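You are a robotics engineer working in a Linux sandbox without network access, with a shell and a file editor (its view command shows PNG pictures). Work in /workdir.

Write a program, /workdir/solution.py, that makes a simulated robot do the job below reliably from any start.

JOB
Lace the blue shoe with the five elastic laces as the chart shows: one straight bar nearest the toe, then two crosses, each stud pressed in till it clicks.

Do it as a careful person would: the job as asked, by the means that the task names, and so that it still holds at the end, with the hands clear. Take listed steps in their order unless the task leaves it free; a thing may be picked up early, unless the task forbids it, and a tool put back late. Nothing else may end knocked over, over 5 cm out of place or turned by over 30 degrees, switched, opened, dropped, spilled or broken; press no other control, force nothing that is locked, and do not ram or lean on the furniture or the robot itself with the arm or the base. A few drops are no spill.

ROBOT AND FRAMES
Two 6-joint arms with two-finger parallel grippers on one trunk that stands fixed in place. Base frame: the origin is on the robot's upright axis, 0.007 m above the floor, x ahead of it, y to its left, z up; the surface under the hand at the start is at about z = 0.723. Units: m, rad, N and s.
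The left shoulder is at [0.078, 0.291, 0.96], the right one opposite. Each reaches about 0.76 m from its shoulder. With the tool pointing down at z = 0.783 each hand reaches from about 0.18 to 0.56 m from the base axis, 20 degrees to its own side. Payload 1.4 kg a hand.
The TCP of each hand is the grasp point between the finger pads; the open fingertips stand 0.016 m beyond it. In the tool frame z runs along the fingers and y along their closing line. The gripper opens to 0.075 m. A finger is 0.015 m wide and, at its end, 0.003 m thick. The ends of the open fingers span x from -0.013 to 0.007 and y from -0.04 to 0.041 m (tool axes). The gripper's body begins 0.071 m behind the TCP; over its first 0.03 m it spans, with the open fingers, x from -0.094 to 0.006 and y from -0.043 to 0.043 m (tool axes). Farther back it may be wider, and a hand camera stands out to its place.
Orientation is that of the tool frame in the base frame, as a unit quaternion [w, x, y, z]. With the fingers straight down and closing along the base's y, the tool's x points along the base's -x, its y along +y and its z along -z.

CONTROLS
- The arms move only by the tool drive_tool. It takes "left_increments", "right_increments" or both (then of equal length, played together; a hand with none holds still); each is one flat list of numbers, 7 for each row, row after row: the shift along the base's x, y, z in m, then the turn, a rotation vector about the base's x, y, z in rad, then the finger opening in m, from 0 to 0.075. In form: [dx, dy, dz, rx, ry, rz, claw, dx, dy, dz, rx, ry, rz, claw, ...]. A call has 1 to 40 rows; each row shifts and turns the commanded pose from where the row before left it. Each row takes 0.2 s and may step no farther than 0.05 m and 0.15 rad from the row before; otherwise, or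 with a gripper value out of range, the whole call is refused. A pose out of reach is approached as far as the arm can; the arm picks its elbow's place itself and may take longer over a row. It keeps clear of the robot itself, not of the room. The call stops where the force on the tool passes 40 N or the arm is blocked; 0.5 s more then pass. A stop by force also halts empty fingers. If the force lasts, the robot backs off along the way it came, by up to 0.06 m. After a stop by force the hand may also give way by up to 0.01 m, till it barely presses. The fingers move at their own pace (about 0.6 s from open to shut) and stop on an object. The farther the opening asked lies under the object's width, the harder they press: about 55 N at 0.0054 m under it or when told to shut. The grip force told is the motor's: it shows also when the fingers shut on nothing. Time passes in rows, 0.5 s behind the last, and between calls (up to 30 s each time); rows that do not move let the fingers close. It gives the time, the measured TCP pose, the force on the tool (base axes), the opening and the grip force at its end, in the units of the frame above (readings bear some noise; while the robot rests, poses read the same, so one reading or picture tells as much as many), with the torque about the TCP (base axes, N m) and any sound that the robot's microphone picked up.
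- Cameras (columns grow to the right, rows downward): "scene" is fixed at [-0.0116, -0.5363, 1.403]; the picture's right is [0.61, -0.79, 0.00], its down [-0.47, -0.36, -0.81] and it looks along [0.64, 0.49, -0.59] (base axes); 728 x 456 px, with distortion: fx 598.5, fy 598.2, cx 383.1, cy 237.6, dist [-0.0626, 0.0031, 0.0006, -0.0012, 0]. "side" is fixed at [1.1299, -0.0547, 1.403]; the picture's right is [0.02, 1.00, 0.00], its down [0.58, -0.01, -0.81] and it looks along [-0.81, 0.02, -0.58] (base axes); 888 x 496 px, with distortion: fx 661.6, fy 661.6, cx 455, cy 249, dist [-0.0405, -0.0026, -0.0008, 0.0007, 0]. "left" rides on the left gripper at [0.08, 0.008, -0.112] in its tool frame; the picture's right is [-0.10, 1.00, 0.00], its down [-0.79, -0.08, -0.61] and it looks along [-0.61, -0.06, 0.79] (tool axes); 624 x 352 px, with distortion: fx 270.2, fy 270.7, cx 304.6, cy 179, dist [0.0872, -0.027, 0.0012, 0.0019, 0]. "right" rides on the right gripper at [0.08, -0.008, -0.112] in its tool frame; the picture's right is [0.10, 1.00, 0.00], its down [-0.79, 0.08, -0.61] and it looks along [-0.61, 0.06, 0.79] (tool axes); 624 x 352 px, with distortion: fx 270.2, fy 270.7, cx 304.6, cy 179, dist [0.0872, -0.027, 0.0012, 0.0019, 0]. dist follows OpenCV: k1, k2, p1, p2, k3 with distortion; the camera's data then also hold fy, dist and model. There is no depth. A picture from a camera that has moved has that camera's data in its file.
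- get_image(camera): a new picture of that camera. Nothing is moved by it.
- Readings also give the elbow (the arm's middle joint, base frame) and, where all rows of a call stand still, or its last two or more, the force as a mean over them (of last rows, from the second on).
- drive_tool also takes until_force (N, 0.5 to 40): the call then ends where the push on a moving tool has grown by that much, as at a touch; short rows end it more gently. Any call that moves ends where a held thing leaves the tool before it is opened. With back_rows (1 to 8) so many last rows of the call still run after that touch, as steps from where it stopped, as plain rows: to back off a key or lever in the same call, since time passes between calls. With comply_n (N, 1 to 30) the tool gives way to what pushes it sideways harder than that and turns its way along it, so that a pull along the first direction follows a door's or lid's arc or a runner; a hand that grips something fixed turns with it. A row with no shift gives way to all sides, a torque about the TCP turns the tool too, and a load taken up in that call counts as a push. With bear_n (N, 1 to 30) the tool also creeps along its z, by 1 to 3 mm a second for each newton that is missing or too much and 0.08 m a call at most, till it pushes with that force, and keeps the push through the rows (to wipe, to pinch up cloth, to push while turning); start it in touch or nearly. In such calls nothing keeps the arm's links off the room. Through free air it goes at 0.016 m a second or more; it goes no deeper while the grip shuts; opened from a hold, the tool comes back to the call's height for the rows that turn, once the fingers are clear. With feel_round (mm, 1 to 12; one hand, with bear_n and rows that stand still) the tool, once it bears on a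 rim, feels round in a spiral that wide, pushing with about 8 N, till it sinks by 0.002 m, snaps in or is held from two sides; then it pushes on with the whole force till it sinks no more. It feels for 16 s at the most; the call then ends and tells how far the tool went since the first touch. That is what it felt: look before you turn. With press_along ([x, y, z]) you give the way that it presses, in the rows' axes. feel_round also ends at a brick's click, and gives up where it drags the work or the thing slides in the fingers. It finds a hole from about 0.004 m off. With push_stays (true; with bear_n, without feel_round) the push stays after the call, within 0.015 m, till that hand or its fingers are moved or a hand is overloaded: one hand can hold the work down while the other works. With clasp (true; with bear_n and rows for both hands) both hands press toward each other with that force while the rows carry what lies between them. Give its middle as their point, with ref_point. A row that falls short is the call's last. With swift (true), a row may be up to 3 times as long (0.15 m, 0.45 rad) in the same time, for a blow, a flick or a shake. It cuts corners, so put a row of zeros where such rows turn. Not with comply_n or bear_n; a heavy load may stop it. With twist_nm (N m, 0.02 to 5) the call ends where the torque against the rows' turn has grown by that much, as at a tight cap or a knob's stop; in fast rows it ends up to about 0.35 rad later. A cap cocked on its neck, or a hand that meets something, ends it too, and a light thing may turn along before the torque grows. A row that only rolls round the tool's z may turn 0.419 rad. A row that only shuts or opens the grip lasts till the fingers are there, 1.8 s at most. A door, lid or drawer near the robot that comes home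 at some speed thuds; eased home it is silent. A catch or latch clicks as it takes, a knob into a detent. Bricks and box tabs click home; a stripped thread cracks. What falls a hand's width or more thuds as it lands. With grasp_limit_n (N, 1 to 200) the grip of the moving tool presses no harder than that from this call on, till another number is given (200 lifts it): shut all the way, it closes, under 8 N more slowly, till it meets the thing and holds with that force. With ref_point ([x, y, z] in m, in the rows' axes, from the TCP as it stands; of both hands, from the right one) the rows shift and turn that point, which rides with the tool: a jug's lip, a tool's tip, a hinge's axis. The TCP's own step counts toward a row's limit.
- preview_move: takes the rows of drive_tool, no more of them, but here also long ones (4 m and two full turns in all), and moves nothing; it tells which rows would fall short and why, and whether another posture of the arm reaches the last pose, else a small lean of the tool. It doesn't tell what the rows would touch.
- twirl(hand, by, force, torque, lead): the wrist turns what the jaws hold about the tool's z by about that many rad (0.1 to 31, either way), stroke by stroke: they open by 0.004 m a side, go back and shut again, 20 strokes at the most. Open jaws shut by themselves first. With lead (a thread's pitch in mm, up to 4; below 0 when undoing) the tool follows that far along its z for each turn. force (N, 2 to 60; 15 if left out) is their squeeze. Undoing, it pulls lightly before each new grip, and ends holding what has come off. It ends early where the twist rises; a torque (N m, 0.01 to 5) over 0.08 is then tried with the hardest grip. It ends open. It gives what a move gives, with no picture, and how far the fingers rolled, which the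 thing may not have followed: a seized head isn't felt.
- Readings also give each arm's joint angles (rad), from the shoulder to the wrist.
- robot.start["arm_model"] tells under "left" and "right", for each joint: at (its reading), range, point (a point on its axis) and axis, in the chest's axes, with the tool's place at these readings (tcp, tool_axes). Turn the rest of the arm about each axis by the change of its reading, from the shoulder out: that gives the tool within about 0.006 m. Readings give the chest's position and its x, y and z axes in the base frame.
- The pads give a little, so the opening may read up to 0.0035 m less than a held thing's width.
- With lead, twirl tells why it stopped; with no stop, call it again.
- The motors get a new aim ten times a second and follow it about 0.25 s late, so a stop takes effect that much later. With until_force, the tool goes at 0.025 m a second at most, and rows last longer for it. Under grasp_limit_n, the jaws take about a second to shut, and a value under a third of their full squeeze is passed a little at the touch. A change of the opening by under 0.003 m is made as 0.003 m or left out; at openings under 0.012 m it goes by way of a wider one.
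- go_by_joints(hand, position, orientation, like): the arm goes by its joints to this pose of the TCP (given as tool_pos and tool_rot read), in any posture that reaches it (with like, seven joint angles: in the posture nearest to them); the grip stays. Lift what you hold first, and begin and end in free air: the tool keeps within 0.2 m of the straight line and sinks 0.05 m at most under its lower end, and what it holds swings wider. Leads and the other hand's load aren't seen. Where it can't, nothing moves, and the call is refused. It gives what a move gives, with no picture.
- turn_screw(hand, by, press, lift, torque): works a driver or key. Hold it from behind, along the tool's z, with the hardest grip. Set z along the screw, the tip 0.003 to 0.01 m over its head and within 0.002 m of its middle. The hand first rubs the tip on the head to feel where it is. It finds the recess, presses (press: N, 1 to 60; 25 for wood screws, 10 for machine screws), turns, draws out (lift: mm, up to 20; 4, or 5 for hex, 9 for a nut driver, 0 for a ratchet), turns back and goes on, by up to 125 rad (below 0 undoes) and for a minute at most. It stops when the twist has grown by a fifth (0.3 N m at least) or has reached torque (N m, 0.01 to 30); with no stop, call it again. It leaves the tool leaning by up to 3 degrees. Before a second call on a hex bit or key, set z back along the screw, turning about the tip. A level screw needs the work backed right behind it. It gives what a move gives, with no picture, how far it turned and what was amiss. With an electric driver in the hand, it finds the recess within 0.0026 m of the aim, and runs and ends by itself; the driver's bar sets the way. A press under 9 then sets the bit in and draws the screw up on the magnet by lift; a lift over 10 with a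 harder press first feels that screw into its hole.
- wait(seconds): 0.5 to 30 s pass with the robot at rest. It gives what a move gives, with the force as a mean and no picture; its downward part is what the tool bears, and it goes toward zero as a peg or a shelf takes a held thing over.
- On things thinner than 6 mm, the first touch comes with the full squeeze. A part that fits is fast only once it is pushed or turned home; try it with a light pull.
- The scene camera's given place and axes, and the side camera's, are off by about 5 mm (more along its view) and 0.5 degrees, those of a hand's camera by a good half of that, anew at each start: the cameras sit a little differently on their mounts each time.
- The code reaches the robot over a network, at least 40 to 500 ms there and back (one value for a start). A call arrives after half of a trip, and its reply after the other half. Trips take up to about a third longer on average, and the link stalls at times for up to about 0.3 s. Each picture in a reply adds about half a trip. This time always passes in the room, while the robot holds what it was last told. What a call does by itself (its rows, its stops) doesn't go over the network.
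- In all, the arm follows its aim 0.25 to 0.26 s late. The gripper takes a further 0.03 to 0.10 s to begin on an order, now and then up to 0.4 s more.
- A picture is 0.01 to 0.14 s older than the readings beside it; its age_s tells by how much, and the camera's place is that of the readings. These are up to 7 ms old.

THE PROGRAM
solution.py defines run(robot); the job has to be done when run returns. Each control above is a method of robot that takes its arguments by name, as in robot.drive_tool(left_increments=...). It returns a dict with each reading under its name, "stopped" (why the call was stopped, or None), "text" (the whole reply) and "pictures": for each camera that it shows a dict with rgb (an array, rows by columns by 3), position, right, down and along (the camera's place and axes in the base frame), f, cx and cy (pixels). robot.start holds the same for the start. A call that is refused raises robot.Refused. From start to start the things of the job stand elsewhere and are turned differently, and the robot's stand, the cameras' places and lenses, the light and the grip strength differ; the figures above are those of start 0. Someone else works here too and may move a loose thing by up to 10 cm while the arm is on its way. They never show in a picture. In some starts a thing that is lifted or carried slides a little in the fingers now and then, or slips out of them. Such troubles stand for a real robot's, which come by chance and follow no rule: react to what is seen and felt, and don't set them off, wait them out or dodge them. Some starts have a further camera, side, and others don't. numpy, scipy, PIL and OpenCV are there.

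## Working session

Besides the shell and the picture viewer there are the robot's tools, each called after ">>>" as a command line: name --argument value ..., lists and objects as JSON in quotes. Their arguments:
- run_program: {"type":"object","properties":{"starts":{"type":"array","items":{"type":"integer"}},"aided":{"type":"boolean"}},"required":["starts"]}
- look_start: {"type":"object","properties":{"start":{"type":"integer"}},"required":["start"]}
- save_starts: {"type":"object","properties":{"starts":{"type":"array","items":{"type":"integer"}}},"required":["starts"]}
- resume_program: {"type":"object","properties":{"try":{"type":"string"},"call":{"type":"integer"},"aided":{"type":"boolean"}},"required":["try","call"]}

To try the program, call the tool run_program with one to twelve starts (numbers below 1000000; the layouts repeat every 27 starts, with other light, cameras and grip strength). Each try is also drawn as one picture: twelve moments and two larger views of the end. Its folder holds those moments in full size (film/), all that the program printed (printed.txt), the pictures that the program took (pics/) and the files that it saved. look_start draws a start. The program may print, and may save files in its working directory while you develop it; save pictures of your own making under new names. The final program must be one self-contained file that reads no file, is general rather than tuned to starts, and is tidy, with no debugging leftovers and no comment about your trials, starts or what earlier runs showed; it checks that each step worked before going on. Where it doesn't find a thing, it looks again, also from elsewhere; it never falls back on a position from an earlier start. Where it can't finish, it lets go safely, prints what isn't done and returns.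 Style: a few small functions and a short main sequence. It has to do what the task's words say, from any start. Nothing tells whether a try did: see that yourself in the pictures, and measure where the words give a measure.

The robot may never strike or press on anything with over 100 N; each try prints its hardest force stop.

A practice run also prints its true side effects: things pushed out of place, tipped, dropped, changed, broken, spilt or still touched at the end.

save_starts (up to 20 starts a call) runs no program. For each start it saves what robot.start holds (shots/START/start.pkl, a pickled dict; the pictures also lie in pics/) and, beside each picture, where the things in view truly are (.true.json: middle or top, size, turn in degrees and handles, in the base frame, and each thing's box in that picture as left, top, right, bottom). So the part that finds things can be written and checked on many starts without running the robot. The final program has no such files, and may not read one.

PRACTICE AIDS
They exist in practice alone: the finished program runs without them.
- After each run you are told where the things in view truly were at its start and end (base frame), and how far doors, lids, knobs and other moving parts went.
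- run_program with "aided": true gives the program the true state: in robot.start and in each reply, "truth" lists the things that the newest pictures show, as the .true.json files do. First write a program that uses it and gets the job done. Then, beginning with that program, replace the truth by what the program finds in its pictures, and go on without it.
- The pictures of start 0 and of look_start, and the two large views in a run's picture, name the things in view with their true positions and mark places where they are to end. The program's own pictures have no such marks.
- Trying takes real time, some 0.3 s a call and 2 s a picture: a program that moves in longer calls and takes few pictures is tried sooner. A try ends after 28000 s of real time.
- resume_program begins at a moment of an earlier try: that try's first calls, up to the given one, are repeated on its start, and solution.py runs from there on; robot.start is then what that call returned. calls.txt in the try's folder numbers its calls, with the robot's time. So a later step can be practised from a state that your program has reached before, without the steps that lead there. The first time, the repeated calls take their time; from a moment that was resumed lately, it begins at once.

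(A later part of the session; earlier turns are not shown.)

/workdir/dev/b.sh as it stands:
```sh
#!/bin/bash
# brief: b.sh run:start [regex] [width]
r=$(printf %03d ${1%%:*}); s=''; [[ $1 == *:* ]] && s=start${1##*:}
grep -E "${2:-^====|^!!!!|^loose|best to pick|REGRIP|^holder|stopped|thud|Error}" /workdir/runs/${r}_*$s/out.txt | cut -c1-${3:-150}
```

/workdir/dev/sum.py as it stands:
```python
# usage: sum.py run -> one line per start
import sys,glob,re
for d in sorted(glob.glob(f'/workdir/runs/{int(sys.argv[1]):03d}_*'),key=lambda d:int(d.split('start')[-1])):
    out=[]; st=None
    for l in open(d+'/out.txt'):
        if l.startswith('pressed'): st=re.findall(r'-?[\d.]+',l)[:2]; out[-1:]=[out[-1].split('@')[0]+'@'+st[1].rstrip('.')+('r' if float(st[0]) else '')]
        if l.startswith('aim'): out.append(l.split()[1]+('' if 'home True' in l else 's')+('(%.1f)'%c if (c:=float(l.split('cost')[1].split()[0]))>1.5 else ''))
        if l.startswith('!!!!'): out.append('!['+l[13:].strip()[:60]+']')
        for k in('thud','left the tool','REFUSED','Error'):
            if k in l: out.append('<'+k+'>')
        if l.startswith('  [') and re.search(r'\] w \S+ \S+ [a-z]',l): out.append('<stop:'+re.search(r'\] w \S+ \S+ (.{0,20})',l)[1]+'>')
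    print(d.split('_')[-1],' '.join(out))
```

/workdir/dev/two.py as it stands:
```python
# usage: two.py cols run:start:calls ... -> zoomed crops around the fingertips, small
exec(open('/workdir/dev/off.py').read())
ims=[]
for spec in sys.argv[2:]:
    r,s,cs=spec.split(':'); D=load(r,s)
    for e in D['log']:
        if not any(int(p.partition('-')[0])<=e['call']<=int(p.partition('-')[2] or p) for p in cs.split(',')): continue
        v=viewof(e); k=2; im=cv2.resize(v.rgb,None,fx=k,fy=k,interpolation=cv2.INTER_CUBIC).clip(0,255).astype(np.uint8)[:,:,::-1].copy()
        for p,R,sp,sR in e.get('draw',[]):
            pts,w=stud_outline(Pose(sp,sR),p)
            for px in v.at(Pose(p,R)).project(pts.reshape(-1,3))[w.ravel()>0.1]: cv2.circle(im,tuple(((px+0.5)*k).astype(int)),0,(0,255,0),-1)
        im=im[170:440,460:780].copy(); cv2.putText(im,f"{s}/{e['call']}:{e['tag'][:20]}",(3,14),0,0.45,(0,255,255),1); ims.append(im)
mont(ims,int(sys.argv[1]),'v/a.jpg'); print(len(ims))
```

```bash
cd /workdir && python dev/sum.py 37; dev/b.sh 37 '^====|^!!!!|^aim|^entered|^pressed|^shoe|^meeting|TRUE|snap' 140 | head -120
```

```text
start40 5@24 0@36r 0@36r 0@24 7@31 1s(1.8) 1@24 6@24 ![something is in the way of the right hand settle<close_on<ta] 2s 2@16 9@31 ![the shoe cannot be made out check_shoe<seat<advance<lace] ![the loose stud cannot be made out find_loose<take_dropped<ad] ![there is no room to take hold of the stud best_of<choose_gra] ![there is no room to take hold of the stud best_of<choose_gra] ![the loose stud cannot be made out find_loose<take_dropped<ad] <Error> <Error>
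==== STATE 48 seated []
==== STATE 66 seated []
meeting 2.089 [ 0.1   0.99 -0.1 ]
   TRUE [0.447, 0.216, 0.961] yaw 179.0 tilt 7
   TRUE [0.448, 0.203, 0.909] yaw -3.0 tilt 95
==== STATE 88 seated []
aim 5 [1, 2, 5, 7] [-0.1  -0.26 -0.02] cost 0.116 home True turn [0. 0. 0.]
entered [0.35 0.84 0.4 ] -2.558
pressed [ 0. 16.] [0.05 0.27 0.79]
  [96] r t=235.2 lag [-21  79  31 -71  12  -2] F [-3.8, 4.5, 17.1] w 0.01 45.8  ['heard: snap']
pressed [ 0. 24.] [0.38 0.38 5.08]
   TRUE [0.478, -0.335, 0.83] yaw 166.0 tilt 28
shoe [0, 1, 2, 3, 4, 6, 7, 8, 9] [15] [0.14 0.02 0.  ] -0.205 [0.16 0.04 0.38 0.09 0.17 0.1  0.38 0.1  0.09 0.54]
==== STATE 102 seated [5]
==== STATE 120 seated [5]
aim 0 [0] [0.2  1.6  0.27] cost 0.275 home True turn [0. 0. 0.]
entered [-0.98 -3.63  2.67] -2.479
entered [ 0.36 -3.04  2.02] -2.193
entered [ 0.05 -2.92  1.99] -1.85
entered [ 0.01 -3.4   2.33] -1.78
entered [-0.13 -3.32  2.3 ] -1.537
entered [-0.47 -1.97  1.44] -1.327
pressed [ 0. 16.] [ 0.26 -1.    0.66]
pressed [ 0. 24.] [ 0.12 -1.72  1.46]
pressed [ 0. 31.] [ 0.04 -4.5   4.45]
pressed [ 0. 37.] [-0.37 -6.    5.79]
pressed [ 0.12 36.  ] [-0.25 -6.11  5.41]
pressed [-0.12 36.  ] [-0.68 -3.22  6.7 ]
pressed [ 0.22 36.  ] [ 0.05 -4.64  3.94]
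pressed [-0.22 36.  ] [1.05 3.74 4.65]
   TRUE [0.465, -0.376, 0.833] yaw -13.0 tilt 19
shoe [1, 2, 3, 4, 6, 7, 8, 9] [15] [2.44 0.56 0.  ] -0.149 [0.19 0.08 0.21 0.37 0.19 0.22 0.13 0.05 0.78]
==== STATE 159 seated [5]
==== STATE 182 seated [5]
aim 0 [0] [ 0.02 -0.55  0.06] cost 0.514 home True turn [ 0.  6. -0.]
entered [-0.57 -0.69  0.57] 0.819
pressed [ 0. 16.] [-0.11 -1.19  0.51]
pressed [ 0. 24.] [ 0.23 -2.69  1.7 ]
pressed [ 0. 31.] [ 0.04 -7.29  5.9 ]
pressed [ 0. 37.] [ 0.5  -8.25  7.1 ]
pressed [ 0.12 36.  ] [ 0.84 -8.4   6.92]
pressed [-0.12 36.  ] [ 0.55 -6.34  6.95]
pressed [ 0.22 36.  ] [ 1.72 -8.89  5.51]
   TRUE [0.469, -0.379, 0.834] yaw -25.0 tilt 14
shoe [1, 2, 3, 4, 6, 7, 8, 9] [15] [0.11 0.62 0.01] -0.219 [0.9  0.35 0.35 0.32 0.17 0.3  0.11 0.19 1.12]
==== STATE 201 seated [5]
==== STATE 218 seated [5]
aim 0 [0, 3] [ 0.33 -0.45  0.17] cost 0.071 home True turn [0. 0. 0.]
entered [ 0.18  0.5  -0.3 ] 0.972
pressed [ 0. 16.] [-0.55 -0.58  1.35]
  [225] r t=528.0 lag [13 75 36 18  3 -2] F [-7.6, -0.9, 16.1] w 0.01 50.0  ['heard: snap']
pressed [ 0. 24.] [ 0.24 -0.95  4.84]
   TRUE [0.472, -0.378, 0.83] yaw -52.0 tilt 20
shoe [1, 2, 3, 4, 6, 7, 8, 9] [10, 15] [ 0.01 -0.26 -0.  ] 0.561 [0.37 0.22 0.28 0.04 0.07 0.14 0.11 0.14 1.76 1.15]
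==== STATE 231 seated [5, 0]
==== STATE 246 seated [5, 0]
meeting 1.524 [ 0.1   0.99 -0.1 ]
   TRUE [0.45, 0.214, 0.961] yaw 180.0 tilt 7
   TRUE [0.451, 0.201, 0.909] yaw -4.0 tilt 96
==== STATE 264 seated [5, 0]
aim 7 [6, 7, 9] [-0.07  0.27 -0.15] cost 0.072 home True turn [0. 0. 0.]
entered [0.5  0.14 0.  ] -2.144
pressed [ 0. 16.] [ 0.81 -0.11  1.74]
pressed [ 0. 24.] [ 1.72 -0.54  3.6 ]
  [274] r t=637.0 lag [-54 106  42 -93 114  -2] F [-6.8, 10.8, 21.3] w 0.01 46.5  ['heard: snap']
pressed [ 0. 31.] [2.06 0.1  6.83]
   TRUE [0.511, -0.341, 0.846] yaw 141.0 tilt 36
shoe [2, 3, 4, 6, 8, 9] [10, 15, 17] [0.04 0.17 0.  ] -0.029 [0.32 0.04 0.16 0.2  0.26 0.15 1.13 1.2  0.8 ]
==== STATE 280 seated [5, 0, 7]
==== STATE 302 seated [5, 0, 7]
aim 1 [3, 4, 6, 8] [0.02 0.38 0.15] cost 1.765 home False turn [ -2.62 -19.89  14.85]
entered [ 0.63  0.83 -0.  ] -1.006
   TRUE [0.486, -0.379, 0.842] yaw -50.0 tilt 27
shoe [2, 3, 4, 6, 8, 9] [10, 15, 17] [ 0.12 -0.05  0.01] -0.268 [0.32 0.25 0.03 0.28 0.18 0.05 0.97 1.12 1.09]
==== STATE 313 seated [5, 0, 7]
==== STATE 332 seated [5, 0, 7]
aim 1 [1, 6] [0.21 0.25 0.16] cost 0.033 home True turn [0. 0. 0.]
entered [-0.22 -0.02  0.06] -0.083
pressed [ 0. 16.] [-0.26 -0.23  1.5 ]
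  [340] r t=786.2 lag [ 22  74  28 -70 -11   0] F [-11.4, -1.7, 15.3] w 0.01 48.2  ['heard: snap']
pressed [ 0. 24.] [-0.25 -0.71  5.27]
   TRUE [0.486, -0.381, 0.838] yaw -36.0 tilt 31
shoe [2, 3, 4, 6, 8, 9] [10, 11, 15, 17] [-0.1  -0.16  0.01] 0.226 [0.7  0.12 0.06 0.28 0.1  0.09 0.75 0.36 1.17 1.49]
==== STATE 346 seated [5, 0, 7, 1]
==== STATE 364 seated [5, 0, 7, 1]
meeting 1.562 [ 0.1   0.99 -0.1 ]
   TRUE [0.452, 0.214, 0.965] yaw 179.0 tilt 8
   TRUE [0.452, 0.201, 0.913] yaw -5.0 tilt 95
==== STATE 382 seated [5, 0, 7, 1]
aim 6 [2, 3, 6] [ 0.17  0.01 -0.03] cost 0.17 home True turn [0. 0. 0.]
entered [0.65 0.8  0.29] -2.047
pressed [ 0. 16.] [0.13 0.55 1.76]
  [390] r t=903.3 lag [-30  79  29 -69  13   2] F [-8.0, 6.2, 15.4] w 0.01 26.5  ['heard: snap']
pressed [ 0. 24.] [-0.27  0.89  5.48]
   TRUE [0.496, -0.338, 0.837] yaw -167.0 tilt 33
shoe [2, 3, 4, 8, 9] [10, 11, 15, 16, 17] [-0.01  0.26  0.01] -0.145 [0.3  0.35 0.32 0.17 0.08 1.24 0.43 1.13 0.56 1.47]
==== STATE 396 seated [5, 0, 7, 1, 6]
!!!! TROUBLE something is in the way of the right hand settle<close_on<take_loose<take_from_shoe<advance<lace
==== STATE 433 seated [5, 0, 7, 1, 6]
==== STATE 450 seated [5, 0, 7, 1, 6]
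aim 2 [] [0. 0. 0.] cost 1.484 home False turn [20. -0. -0.]
entered [-0.54  1.02  0.  ] 1.76
   TRUE [0.502, -0.385, 0.851] yaw 6.0 tilt 11
shoe [3, 4, 8, 9] [10, 11, 15, 16, 17] [0.08 0.22 0.01] 0.065 [0.31 0.38 0.26 0.21 1.21 0.9  1.11 0.71 1.47]
==== STATE 462 seated [5, 0, 7, 1, 6]
==== STATE 482 seated [5, 0, 7, 1, 6]
aim 2 [2] [-1.29 -1.78 -0.7 ] cost 0.056 home True turn [0. 0. 0.]
entered [ 0.13 -0.59  0.28] -0.928
  [488] r t=1116.8 lag [ 22  53  20 -46 -16  -2] F [-5.3, -1.9, 8.7] w 0.01 49.0  ['heard: snap']
pressed [ 0. 16.] [ 0.24 -0.26  2.91]
   TRUE [0.498, -0.387, 0.846] yaw 14.0 tilt 31
shoe [3, 4, 8, 9] [10, 11, 12, 15, 16, 17] [-2.13 -3.27  0.02] -0.342 [0.54 0.13 0.27 0.27 0.69 0.69 1.14 1.27 1.21 1.52]
==== STATE 494 seated [5, 0, 7, 1, 6, 2]
==== STATE 511 seated [5, 0, 7, 1, 6, 2]
meeting 1.369 [ 0.1   0.99 -0.1 ]
   TRUE [0.448, 0.216, 0.959] yaw 180.0 tilt 6
   TRUE [0.448, 0.203, 0.907] yaw -3.0 tilt 95
==== STATE 533 seated [5, 0, 7, 1, 6, 2]
aim 9 [8] [-0.46  0.34 -0.34] cost 0.262 home True turn [0. 0. 0.]
entered [-0.34 -0.04  0.02] -2.136
```

View /workdir/runs/037_start40/film.png

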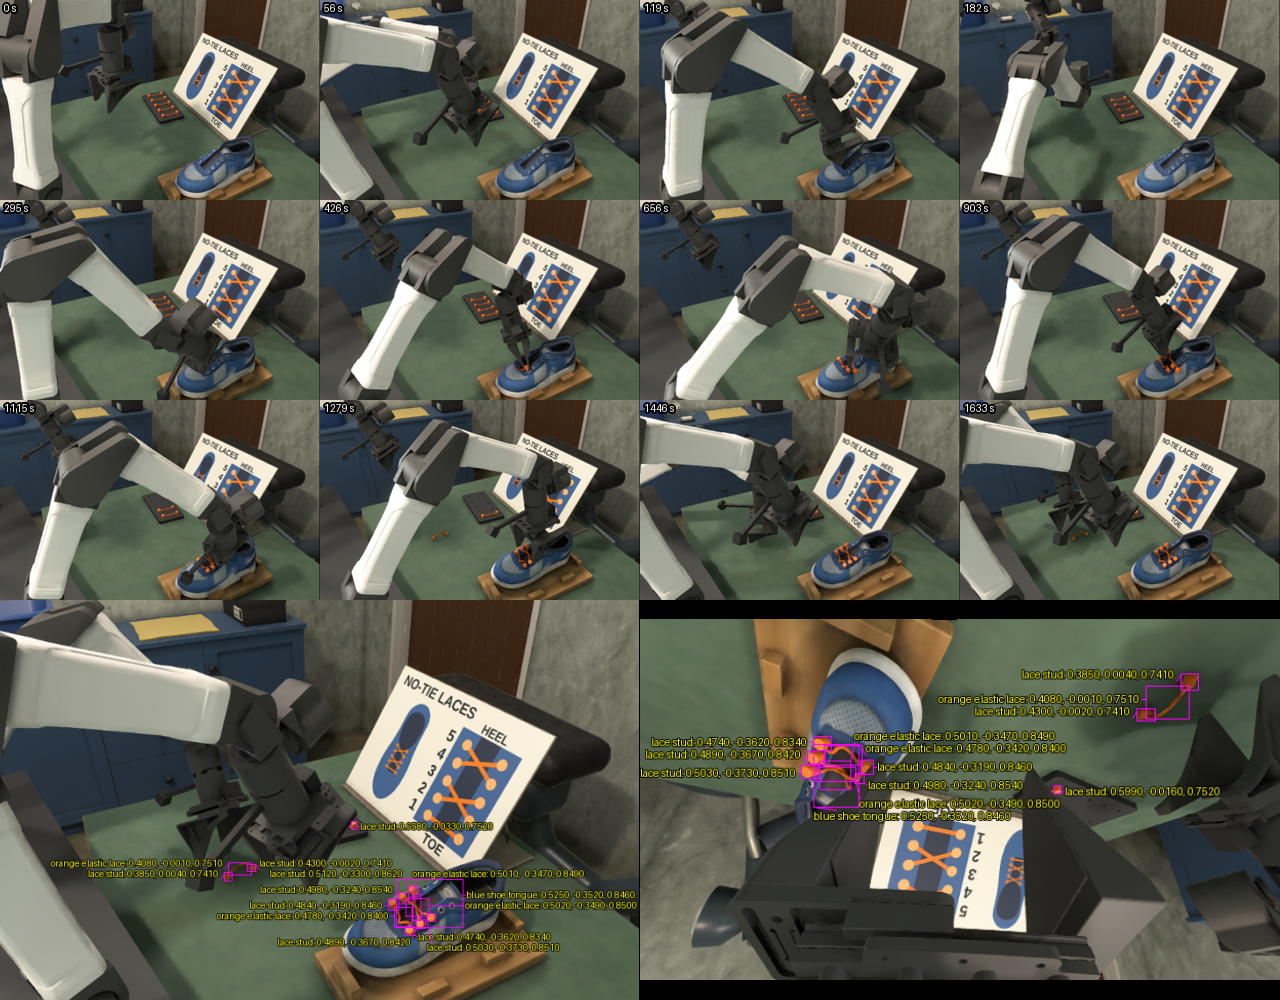

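```bash
cd /workdir && awk '/STATE 533/{p=1} p{print} /TROUBLE the shoe/{exit}' runs/037_start40/out.txt | grep -v "best\|^settle\|refind" | cut -c1-190 | head -50;  python dev/two.py 4 37:40:122-123,183-184,219-220,483-484,534-580
```

```text
==== STATE 533 seated [5, 0, 7, 1, 6, 2]
lay [ inf 0.21 0.3  0.4  0.5 ]
  [534] r t=1214.1 lag [-11  28 -27  22  18  13] F [-11.2, 3.9, -4.6] w 0.01 48.7  
  [535] r t=1215.1 lag [ -9  29 -28  22  18  14] F [-10.2, 2.1, -5.0] w 0.01 48.3  
  [536] r t=1217.7 lag [ -5  26  15 -21  15  14] F [0.5, -0.6, 3.8] w 0.01 48.3  
  [537] r t=1222.5 lag [ 8 27  3 11 26 14] F [3.4, 0.0, 2.8] w 0.01 48.4  
held [ 2.94  0.   17.88] [-0.  0.  1.] 0.276 moved 0.4
   ERR true-believed [-4.03  1.88  1.76] tilt 49 vs 48
aim 9 [8] [-0.46  0.34 -0.34] cost 0.262 home True turn [0. 0. 0.]
  [539] r t=1224.3 lag [-10 -40  18 -20  23 -15] F [11.9, 5.6, 0.1] w 0.01 47.9  
  [540] r t=1225.9 lag [ -5 -28  -7  -1  25  -8] F [8.6, 3.5, -0.6] w 0.01 48.0  
  [541] r t=1227.5 lag [-10  34 -35  23  24  11] F [-8.1, -2.1, -1.0] w 0.01 48.1  
  [542] r t=1230.5 lag [-26  35   9 -33  25 -14] F [0.9, 2.5, 3.8] w 0.01 48.9  
entered [-0.34 -0.04  0.02] -2.136
  [543] r t=1232.8 lag [-44  70  21 -59 -18  17] F [-2.2, 6.0, 10.9] w 0.01 48.5  
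pressed [ 0. 16.] [0.43 1.68 3.11]
  [544] r t=1235.0 lag [-64  94  31 -86 -20  23] F [-12.6, 7.7, 15.0] w 0.01 48.8  
pressed [ 0. 24.] [-1.47  6.14  7.96]
  [545] r t=1237.3 lag [ -82  115   52 -119  -24   30] F [-5.9, 11.9, 19.9] w 0.01 48.6  
pressed [ 0. 31.] [-2.3   7.91 10.45]
  [546] r t=1238.8 lag [-8  7  3 -7  4  2] F [-0.9, 1.3, 1.6] w 0.01 47.6  
   TRUE [0.54, -0.346, 0.854] yaw -174.0 tilt 83
held [ 2.09  0.   17.35] [-0.  0.  1.] -0.096 moved -1.0
   ERR true-believed [-6.74  0.43 -0.76] tilt 83 vs 48
  [548] r t=1241.6 lag [ -6 -39 -41  24  16  -2] F [0.8, 0.1, -6.1] w 0.01 48.6  
  [549] r t=1244.2 lag [  8 -27 -22   9  23   8] F [-0.8, -1.4, -4.8] w 0.01 48.4  
  [550] r t=1246.8 lag [  8 -30  12  11  13  12] F [8.3, 2.7, 2.0] w 0.01 48.2  
meeting 32.403 [ 0.85 -0.53 -0.05]
  [551] r t=1261.5 lag [  7  26  12 -18 -22 -18] F [0.2, -0.2, 3.8] w 0.01 48.3  
  [552] r t=1265.6 lag [ 10  25  11 -16  15   7] F [-0.4, -1.4, 4.0] w 0.01 48.0  
  [553] r t=1267.0 lag [ 11  26  11 -16  16   7] F [-0.4, -0.9, 0.2] w 0.015 0.1  
  [555] r t=1270.4 lag [  2 -29  12  20   0   2] F [4.6, 4.5, -4.8] w 0.015 0.0  
  [556] r t=1275.9 lag [-10  33 -33  21  14  13] F [-9.6, 2.1, -1.9] w 0.075 0.0  
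  [558] r t=1278.5 lag [  8 -37  18 -18  14  14] F [9.5, -2.6, 0.5] w 0.075 0.0  
  [561] r t=1287.7 lag [ -9  23 -15  17 -19  13] F [-4.6, 1.9, -0.1] w 0.075 0.1  
  [564] r t=1296.1 lag [ 11 -35  13 -14  21 -11] F [10.6, -0.7, 1.0] w 0.075 0.0  
!!!! TROUBLE the shoe cannot be made out check_shoe<seat<advance<lace
13
```

View /workdir/v/a.jpg

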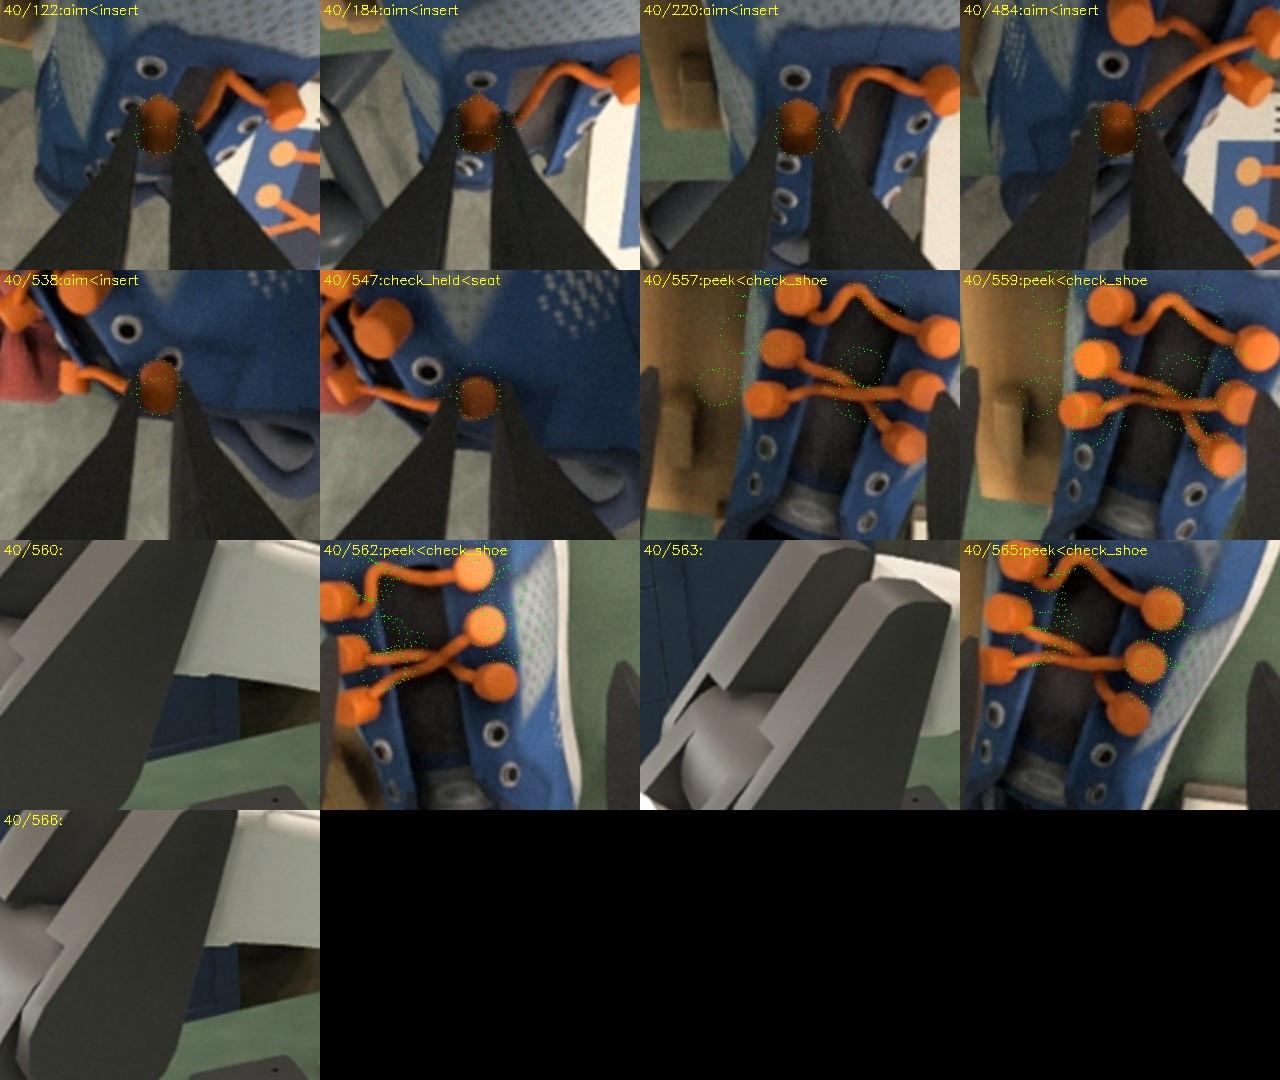

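```bash
cd /workdir && cp -r src bak/src_037 && ls src dev runs | head -100 && wc -l src/* && cat src/a_base.py src/b_arm.py
```

```text
dev:
X0.npy
X1.npz
X2.npz
b.sh
ba0.py
ba1.py
ba2.py
cost.npz
e1.py
e2.py
e3.py
e4.py
ed.py
fing.py
hooks.py
k1.py
k2.py
k3.py
kin.npz
kin.pkl
lib0.py
lib1.py
lib2.py
lint.py
loose.py
mk.sh
mont.py
o.sh
off.py
pr.py
show.py
st.py
sum.py
surf.py
two.py
views.pkl
x0.py
x1.py
x2.py
x3.py
x4.py
x5.py
x6.py

runs:
003_start6
004_start7
005_start7
006_start7
007_start7
008_start7
009_start1
009_start16
009_start7
010_start7
011_start7
012_start1
012_start7
013_start7
014_start7
015_start7
016_start7
017_start7
018_start7
019_start1
020_start1
021_start1
022_start1
023_start1
024_start1
025_start1
026_start13
026_start2
026_start4
026_start6
027_start1
027_start2
027_start6
028_start1
028_start2
028_start3
028_start5
028_start6
028_start7
029_start3
030_start3
031_start3
032_start3
033_start29
033_start30
033_start31
033_start33
034_start2
034_start31
034_start33
034_start34
034_start35
034_start36
034_start37
  130 src/a_base.py
  337 src/b_arm.py
  124 src/c_shoe.py
  128 src/d_stud.py
   78 src/e_find.py
  212 src/f_plan.py
  168 src/g_survey.py
  247 src/h_skills.py
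   67 src/i_main.py
 1491 total
"""Lace the blue shoe with five elastic laces: a bar at the toe, then two crosses.

One hand lifts a lace out of the holder, the right hand takes the stud that dangles
and presses it into its eyelet, then picks the other stud off the shoe and presses
that in too. Every step is aimed and checked with the hand cameras.
"""
import copy
from contextlib import suppress

import cv2
import numpy as np
from scipy.ndimage import map_coordinates
from scipy.optimize import least_squares
from scipy.spatial import cKDTree
from scipy.spatial.transform import Rotation

MM = 1e-3
DEG = np.pi / 180
AHEAD, LEFT, UP = np.eye(3)


class Trouble(Exception):
    """A step did not work out."""


# ---------------------------------------------------------------- geometry

def norm(v):
    return np.linalg.norm(v, axis=-1)


def dot(a, b):
    return (a * b).sum(-1)


def unit(v):
    v = np.asarray(v, float)
    return v / np.maximum(norm(v), 1e-12)[..., None]


def turn(rotvec):
    rotvec = np.asarray(rotvec, float)
    return Rotation.from_rotvec(rotvec.reshape(-1, 3)).as_matrix().reshape(rotvec.shape + (3,))


def rotvec(R):
    return Rotation.from_matrix(R.reshape(-1, 3, 3)).as_rotvec().reshape(R.shape[:-1])


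def axes(z, x):
    """Rotation with this z axis and its x axis as near to x as can be."""
    z, x = np.broadcast_arrays(unit(z), np.asarray(x, float))
    x = unit(x - z * dot(x, z)[..., None])
    return np.stack([x, np.cross(z, x), z], -1)


def grid(*ranges):
    return np.stack(np.meshgrid(*ranges, indexing="ij"), -1).reshape(-1, len(ranges))


def circle(radius, count):
    angle = np.arange(count) * 2 * np.pi / count
    return radius * np.stack([np.cos(angle), np.sin(angle), 0 * angle], -1)


def sphere(count):
    z, angle = np.linspace(-1, 1, count + 2)[1:-1], 2.39996 * np.arange(count)
    return np.c_[np.sqrt(1 - z * z) * np.cos(angle), np.sqrt(1 - z * z) * np.sin(angle), z]


class Pose:
    """A rigid transform, or an array of them."""

    def __init__(self, p=(0, 0, 0), R=np.eye(3)):
        p = np.asarray(p, float)
        shape = np.broadcast_shapes(p.shape[:-1], R.shape[:-2])
        self.p = np.array(np.broadcast_to(p, shape + (3,)))
        self.R = np.array(np.broadcast_to(R, shape + (3, 3)))
        self.x, self.y, self.z = np.moveaxis(self.R, -1, 0)

    def __matmul__(self, other):
        return Pose(self.p + (self.R @ other.p[..., None])[..., 0], self.R @ other.R)

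    def __call__(self, points):
        return points @ np.swapaxes(self.R, -1, -2) + (self.p[..., None, :] if np.ndim(points) > 1 else self.p)

    def __getitem__(self, index):
        return Pose(self.p[index], self.R[index])

    def __add__(self, shift):
        return Pose(self.p + shift, self.R)

    def inverse(self):
        back = np.swapaxes(self.R, -1, -2)
        return Pose(-(back @ self.p[..., None])[..., 0], back)

    def nudged(self, change):
        return Pose(self.p + change[..., :3], turn(change[..., 3:]) @ self.R)


def meeting(points, ways):
    """The place nearest to lines through these points along these unit ways."""
    across = np.eye(3) - ways[:, :, None] * ways[:, None]
    return np.linalg.solve(across.sum(0), (across @ points[..., None]).sum(0))[:, 0]


def slid(thing, change):
    """A level thing shifted and turned by (x, y, z, yaw)."""
    return Pose(thing.p + change[..., :3], turn(UP * change[..., 3:]) @ thing.R)


def fit(residuals, spread, guess=None, rounds=25):
    """Robust least squares for parameters expected within `spread` of zero."""
    spread = np.asarray(spread, float)
    start = np.zeros(len(spread)) if guess is None else guess / spread
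    found = least_squares(lambda x: np.r_[np.ravel(residuals(x * spread)), x], start,
                          loss="soft_l1", max_nfev=rounds, ftol=1e-5)
    return found.x * spread


def anneal(score, tries, spread, rounds=15, keep=60):
    """The parameters with the best score, and that score, bred from `tries` by ever smaller random steps."""
    dice = np.random.default_rng(0)
    for size in np.geomspace(1, 0.03, rounds):
        scores = np.concatenate([score(part) for part in np.array_split(tries, len(tries) // 4000 + 1)])
        best = tries[np.argsort(-scores)[:keep]]
        tries = np.vstack([best, *(best + size * dice.normal(0, spread, (12, *best.shape)))])
    return best[0], scores.max()


# ---------------------------------------------------------------- arms

SHOULDER_OUT, UPPER_ARM, FOREARM, FOREARM_BEND, WRIST = 0.02, 0.264, 0.25224, 0.2402, 0.074
TCP_FROM_WRIST = np.array([0.044, 0, 0.1663])
JOINTS = [0, 1, 3, 4, 5, 6]
STIFFNESS = np.array([80, 80, 80, 12, 12, 11])
FRICTION_LAG = np.array([[7, 22, 14, 12, 19, 14], [-7, -29, -18, -14, -16, -14]]) * 1e-3
GEAR_PLAY = np.array([3.1, 1.5, 0.6, 1, 1.8, 1.2]) * 1e-3


def sag(q):
    """How far the arm's weight bends each joint beyond its reading."""
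    _, lift, elbow, wrist, swing, _ = np.moveaxis(q, -1, 0)
    pitch = lift + elbow + wrist
    fore = 5.2 * np.sin(lift + elbow - FOREARM_BEND) + 1.7 * np.sin(pitch)
    return 1e-3 * np.stack([0 * lift, 9 * np.sin(lift) + fore, fore, 10 * np.sin(pitch),
                            -6.5 * np.cos(pitch) * np.cos(swing), 0 * lift], -1)


class Arm:
    """Kinematics and motion of one arm. Joint friction is met by commanding each joint a little ahead."""

    def __init__(self, robot, side):
        self.robot, self.side = robot, side
        self.sign = 1 if side == "right" else -1
        self.base = np.array([0.06, -0.3 * self.sign, 0.96])
        self.low, self.high = np.array(robot.start["arm_model"][side]["range"])[JOINTS].T
        self.set_errors(np.zeros(14))
        self.lag = FRICTION_LAG.copy()
        self.mount = self.held = None
        self.claw, self.clicked = 0.075, False
        self.command = np.array(robot.start[side + "_joint angles"])[JOINTS]
        self.read(robot.start)

    def forward(self, q):
        q = np.moveaxis(q, -1, 0)[..., None]
        out = AHEAD * np.cos(q[0]) + LEFT * np.sin(self.sign * q[0])

        def link(angle):
            return out * np.sin(angle) + UP * np.cos(angle)

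        pitch = q[1] + q[2] + q[3]
        wrist = (self.base + SHOULDER_OUT * out + UPPER_ARM * link(q[1])
                 + FOREARM * link(q[1] + q[2] - FOREARM_BEND) + WRIST * link(pitch))
        z = link(pitch) * np.sin(q[4]) + self.sign * np.cross(UP, out) * np.cos(q[4])
        x = link(pitch + np.pi / 2)
        R = axes(z, x * np.cos(q[5]) + self.sign * np.cross(z, x) * np.sin(q[5]))
        return Pose(wrist + R @ TCP_FROM_WRIST, R)

    def solve(self, pose):
        """Joint readings for a true pose, and the angle to spare before a limit (below 0: out of reach)."""
        pose = self.stand.inverse() @ pose @ self.hand.inverse()
        wrist = pose.p - pose.R @ TCP_FROM_WRIST - self.base
        out = unit(wrist * [1, 1, 0])
        pitch = np.arctan2(dot(pose.z, out), pose.z[..., 2]) % (2 * np.pi)
        x = out * np.cos(pitch)[..., None] - UP * np.sin(pitch)[..., None]
        roll = self.sign * np.arctan2(dot(np.cross(x, pose.x), pose.z), dot(x, pose.x))
        swing = np.arccos(np.clip(self.sign * dot(pose.z, np.cross(UP, out)), -1, 1))
        far = dot(wrist, out) - SHOULDER_OUT - WRIST * np.sin(pitch)
        high = wrist[..., 2] - WRIST * np.cos(pitch)
        stretch = (far ** 2 + high ** 2 - UPPER_ARM ** 2 - FOREARM ** 2) / (2 * UPPER_ARM * FOREARM)
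        bend = np.arccos(np.clip(stretch, -1, 0.955))
        lift = np.arctan2(far, high) - np.arctan2(FOREARM * np.sin(bend), UPPER_ARM + FOREARM * np.cos(bend))
        elbow = bend + FOREARM_BEND
        q = np.stack([self.sign * np.arctan2(out[..., 1], out[..., 0]), lift, elbow,
                      pitch - lift - elbow, swing, roll], -1)
        q -= self.offset + sag(q - self.offset)
        spare = np.minimum(q - self.low, self.high - q).min(-1)
        return q, np.minimum.reduce([spare, 3 * (0.957 - stretch), np.sin(swing) - 0.35])

    def jacobian(self, q):
        here, moved = self.forward(q), self.forward(q + 1e-5 * np.eye(6))
        return np.c_[moved.p - here.p, rotvec(moved.R @ here.R.T)].T / 1e-5

    def true_pose(self, q):
        return self.stand @ self.forward(q + self.offset + sag(q)) @ self.hand

    def set_errors(self, errors):
        """Take on the joints' offsets (6), the hand's own (6) and the lean of the arm's base (2)."""
        self.offset = errors[:6]
        self.hand = Pose(MM * np.array([-0.8, 0, -0.7])).nudged(errors[6:12])
        self.stand = Pose(R=turn([errors[12], errors[13] - 0.017, 0]))
        middle = np.array([0, 0.5, 1.7, 1.1, np.pi / 2, 0])
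        self.stand += self.forward(middle).p - self.true_pose(middle).p

    @property
    def pose(self):
        return self.true_pose(self.q)

    @property
    def holding(self):
        return self.held is not None and 7.5 * MM < self.width < 12 * MM

    def read(self, reply):
        q = np.array(reply[self.side + "_joint angles"])[JOINTS]
        J = self.jacobian(q)[:3]
        rest = reply[self.side + "_tool_pos"] - self.forward(q).p
        q += J.T @ np.linalg.solve(J @ J.T + 0.03 * np.eye(3), rest)
        self.q = q - np.clip(3 * (self.command - q), -GEAR_PLAY, GEAR_PLAY)
        self.width = reply[self.side + "_grip_width"]
        self.clicked |= "snap" in reply["text"] or "click" in reply["text"]
        self.reply = reply

    def increments(self, path):
        poses = self.forward(np.array(path))
        return np.c_[np.diff(poses.p, axis=0), rotvec(poses.R[1:] @ poses.inverse().R[:-1])]

    def drive(self, commands, claws=()):
        """Send joint commands, one a row, as the tool increments that they amount to."""
        path = [self.command]
        for q in np.clip(commands, self.low + 0.02, self.high - 0.02):
            eighths = self.increments(np.linspace(path[-1], q, 9))
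            parts = int(8 * (norm(eighths.reshape(8, 2, 3)) / (0.045, 0.135)).max()) + 1
            path += list(np.linspace(path[-1], q, parts + 1)[1:])
        rows = np.c_[self.increments(path), np.full(len(path) - 1, self.claw)]
        rows[:len(claws), 6] = claws
        for first in range(0, len(rows), 40):
            reply = self.robot.drive_tool(**{self.side + "_increments": rows[first:first + 40].ravel().tolist()})
            self.command = path[min(first + 40, len(rows))]
            self.read(reply)
            note_move(self)
            if reply["stopped"] or "out of reach" in reply["text"]:
                self.command = self.q
                self.anchor()
                raise Trouble(f"the {self.side} arm was stopped")

    def anchor(self):
        """Make the commanded pose known again, as the robot may have changed it."""
        q, here = self.q, self.forward(self.q)
        with suppress(self.robot.Refused):
            reply = self.robot.go_by_joints(
                hand=self.side, position=here.p.tolist(), like=np.insert(q, 2, 0).tolist(),
                orientation=np.roll(Rotation.from_matrix(here.R).as_quat(), 1).tolist())
            self.command = q
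            self.read(reply)

    def resting(self):
        """The command that holds the joints where they are, well short of making them slip."""
        return self.q + np.clip(self.command - self.q, *(0.5 * self.lag[::-1]))

    def follow(self, path, free=True):
        """Move through joint readings; in free air, learn how far each joint trails its command."""
        last, way, commands = self.q, np.zeros(6), [self.resting()]
        for q in path:
            moving = abs(q - last) > 0.001
            way, last = np.where(moving, np.sign(q - last), way), np.where(moving, q, last)
            commands.append(np.where(moving, q + np.where(way > 0, *self.lag), commands[-1]))
        before, (*commands, end) = self.q, commands
        easing = [end + (commands[-1] - end) * left for left in (0.4, 0.18, 0.07, 0, 0)]
        self.drive(commands[1:] + easing)
        trail = self.command - self.q
        for k, sense in enumerate((1, -1)):
            known = (way == sense) & ((sense * (self.q - before) > 0.002) | (sense * (trail - self.lag[k]) > 0))
            ratio = np.clip(trail / FRICTION_LAG[k], 0.2, 2.0)
            self.lag[k] += 0.4 * free * known * (ratio * FRICTION_LAG[k] - self.lag[k])

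    def move(self, goal, step, free=True):
        """Go to a pose with the fingertips in a straight line, easing in."""
        here = self.pose
        shift, spin = goal(FINGERTIP) - here(FINGERTIP), rotvec(goal.R @ here.R.T)
        count = int(1.25 * max(norm(shift) / step, norm(spin) / 0.125)) + 1
        t = np.interp(np.arange(1, count + 1) / count, [0, 0.6, 0.8, 1], [0, 0.74, 0.93, 1])[:, None]
        path, spare = self.solve(pointing(here(FINGERTIP) + shift * t, turn(spin * t) @ here.R))
        if spare[-1] < 0:
            raise Trouble(f"the {self.side} hand cannot reach there")
        self.follow(path, free)

    def settle(self, goal, within):
        """Creep to a pose till the readings agree with it."""
        lag = self.lag.copy()
        for allowed in np.geomspace(within, 3 * MM, 8):
            self.move(goal, 0.008)
            note("settle", (goal.inverse() @ self.pose).p / MM, (self.q - self.solve(goal)[0]) * 1e3)
            if norm(self.pose.p - goal.p) < allowed:
                return
        self.lag = lag
        raise Trouble(f"something is in the way of the {self.side} hand")

    def grip(self):
        """Shut the fingers little by little."""
        claws, self.claw = np.linspace(self.claw, 4 * MM, 5), 4 * MM
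        self.drive([self.resting()] * 8, claws)

    def release(self, opening):
        """Open the fingers, which may make the robot shift the commanded pose."""
        self.claw, self.held = opening, None
        self.read(self.robot.drive_tool(**{self.side + "_increments": [0] * 6 + [opening]}))
        note_move(self)
        self.anchor()

    def look(self):
        view = View(self.robot.get_image(camera=self.side)["pictures"][self.side])
        if self.mount is None:
            self.mount = self.forward(self.q).inverse() @ view.pose
        view.pose, view.q, view.tool, view.width = self.pose @ self.mount, self.q, self.pose, self.width
        note_view(self, view)
        return view


# ---------------------------------------------------------------- pictures

class View:
    """A picture with its camera's pose and lens."""

    def __init__(self, picture):
        self.rgb = np.asarray(picture["rgb"], np.float32)
        self.pose = Pose(picture["position"], axes(picture["along"], picture["right"]))
        self.focal = np.array([picture["f"], picture.get("fy", picture["f"])])
        self.centre = np.array([picture["cx"], picture["cy"]])
        self.dist = np.array(picture.get("dist", np.zeros(5)), float)

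    def at(self, pose):
        view = copy.copy(self)
        view.pose = pose
        return view

    def project(self, points):
        local = (points - self.pose.p) @ self.pose.R
        x, y = np.moveaxis(local[..., :2] / np.maximum(local[..., 2:], 1e-3), -1, 0)
        k1, k2, p1, p2, k3 = self.dist
        r = np.minimum(x * x + y * y, 3)
        gain = 1 + r * (k1 + r * (k2 + r * k3))
        return self.centre + self.focal * np.stack([x * gain + 2 * p1 * x * y + p2 * (r + 2 * x * x),
                                                    y * gain + 2 * p2 * x * y + p1 * (r + 2 * y * y)], -1)

    def rays(self, pixels):
        flat = ((np.asarray(pixels, float) - self.centre) / self.focal).reshape(-1, 1, 2)
        flat = cv2.undistortPoints(flat, np.eye(3), self.dist)[:, 0]
        return unit(np.c_[flat, np.ones(len(flat))] @ self.pose.R.T)

    def pixel_size(self, points):
        return (points - self.pose.p) @ self.pose.z / self.focal[0]


def realign(view, thing, marks, found, spread):
    """A level thing slid so that its marks come to the pixels where they were found."""
    pixels = np.reshape(list(found.values()), (-1, 2))
    return slid(thing, fit(lambda x: view.project(slid(thing, x)(marks[list(found)])) - pixels, spread))


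def sample(image, pixels, order=1):
    return map_coordinates(image, [pixels[..., 1], pixels[..., 0]], order=order)


def blur(image, sigma):
    return cv2.GaussianBlur(np.asarray(image, np.float32), (0, 0), sigma)


def edges(image, pixels, normals, span):
    """Where the image rises most steeply along each normal, and how steeply (0 where there is no edge)."""
    steps = np.arange(-span, span + 0.01, 0.05)
    slope = np.gradient(sample(image, pixels[:, None] + steps[:, None] * normals[:, None], 3), 0.05, axis=1)
    best = slope.argmax(1)
    return pixels + steps[best, None] * normals, slope.max(1) * (abs(steps[best]) < span - 0.12)


# ---------------------------------------------------------------- the hand

# Straight edges of a finger's outline: x, distance from its pad, z (tool frame).
FINGER_EDGES = MM * np.array([[(-36, 1.24, -20), (-8.39, -0.26, 11)], [(-2.5, 0.14, 16), (6.5, 0.11, 16)],
                              [(6.5, 0.11, 16), (6.5, 2.2, 16)], [(6.89, 3.05, 14), (6.87, 6.29, -4)],
                              [(7.15, 8.4, -14), (7.1, 14.33, -28)]])
FINGER_SAMPLES = (24, 8, 3, 16, 12)
FINGERTIP = np.array([1, 0, 15]) * MM
SIGHT = unit([-0.53, 0, 0.85])


def pointing(place, R):
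    """The tool pose that has the fingertips at this place."""
    return Pose(place - R @ FINGERTIP, R)


def finger_outline(view, width, side):
    """Pixels on the outline of one finger, with their outward normals; the view is in the tool frame."""
    def pixels(slide):
        points = np.vstack([a + (b - a) * (np.arange(1, n + 1)[:, None] / (n + 1) + slide)
                            for (a, b), n in zip(FINGER_EDGES, FINGER_SAMPLES)])
        return view.project((points + LEFT * width / 2) * [1, side, 1])

    along = pixels(0.01) - pixels(0)
    return pixels(0), unit(along[:, ::-1] * [side, -side])


def calibrate_camera(arm, view):
    """Find where the hand's camera truly sits, from the outline of the open fingers."""
    image = blur(np.log(view.rgb[..., 1] + 10), 0.7)

    def outlines(change):
        return [finger_outline(view.at(arm.mount.nudged(change)), arm.width, side) for side in (-1, 1)]

    def pixels(change):
        return np.vstack([p for p, _ in outlines(change)])

    shifts, rough = grid(range(-18, 19), range(-18, 19))[:, None], []
    for p, n in outlines(np.zeros(6)):
        contrast = sample(image, p + shifts + 1.5 * n) - sample(image, p + shifts - 1.5 * n)
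        rough.append(p + shifts[np.minimum(contrast, 0.5).mean(1).argmax()])
    spread = [5 * MM] * 3 + [0.003] * 3
    change = fit(lambda c: (pixels(c) - np.vstack(rough)) / 3, spread)
    for span in (3, 1.5):
        normals = np.vstack([n for _, n in outlines(change)])
        seen, slope = edges(np.exp(image), pixels(change), normals, span)
        change = fit(lambda c: dot(pixels(c) - seen, normals)[slope > 3] / 0.3, spread, change)
    agree = np.mean((abs(dot(pixels(change) - seen, normals)) < 0.5) & (slope > 3))
    note("camera", arm.side, change * 1e3, agree)
    if agree > 0.8:
        arm.mount = arm.mount.nudged(change)
    return agree > 0.8


def finger_back(z):
    return np.interp(z, [-0.07, -0.055, -0.02, 0.016], [-0.095, -0.085, -0.036, -0.004])


def finger_thickness(z):
    return np.interp(z, [-0.07, -0.012, 0.016], [0.03, 0.0077, 0.0027])


def hand_points(opening):
    """Points on the fingers, the gripper's body, its camera and the wrist (tool frame)."""
    points = []
    for z in np.array([16, 12, 7, 1, -7, -17, -30, -45, -58]) * MM:
        for x in np.linspace(finger_back(z), 0.007, 5):
            points += [(x, side * (opening / 2 + t), z) for side in (-1, 1) for t in (0, finger_thickness(z))]
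    return np.vstack([points, grid([-0.094, -0.044, 0.006], [-0.048, 0, 0.048], [-0.071, -0.1]),
                      grid([0.07, 0.11], [-0.024, 0.024], [-0.098, -0.138]),
                      grid([-0.1, -0.005], [-0.04, 0.04], [-0.15, -0.2])])


def finger_distance(points, opening):
    """Distance of points (tool frame) from the nearer finger."""
    x, y, z = np.moveaxis(points, -1, 0)
    inward = abs(y) - opening / 2
    return np.maximum.reduce([x - 0.007, 0.75 * (finger_back(z) - x), z - 0.016,
                              -inward, inward - finger_thickness(z)])
```

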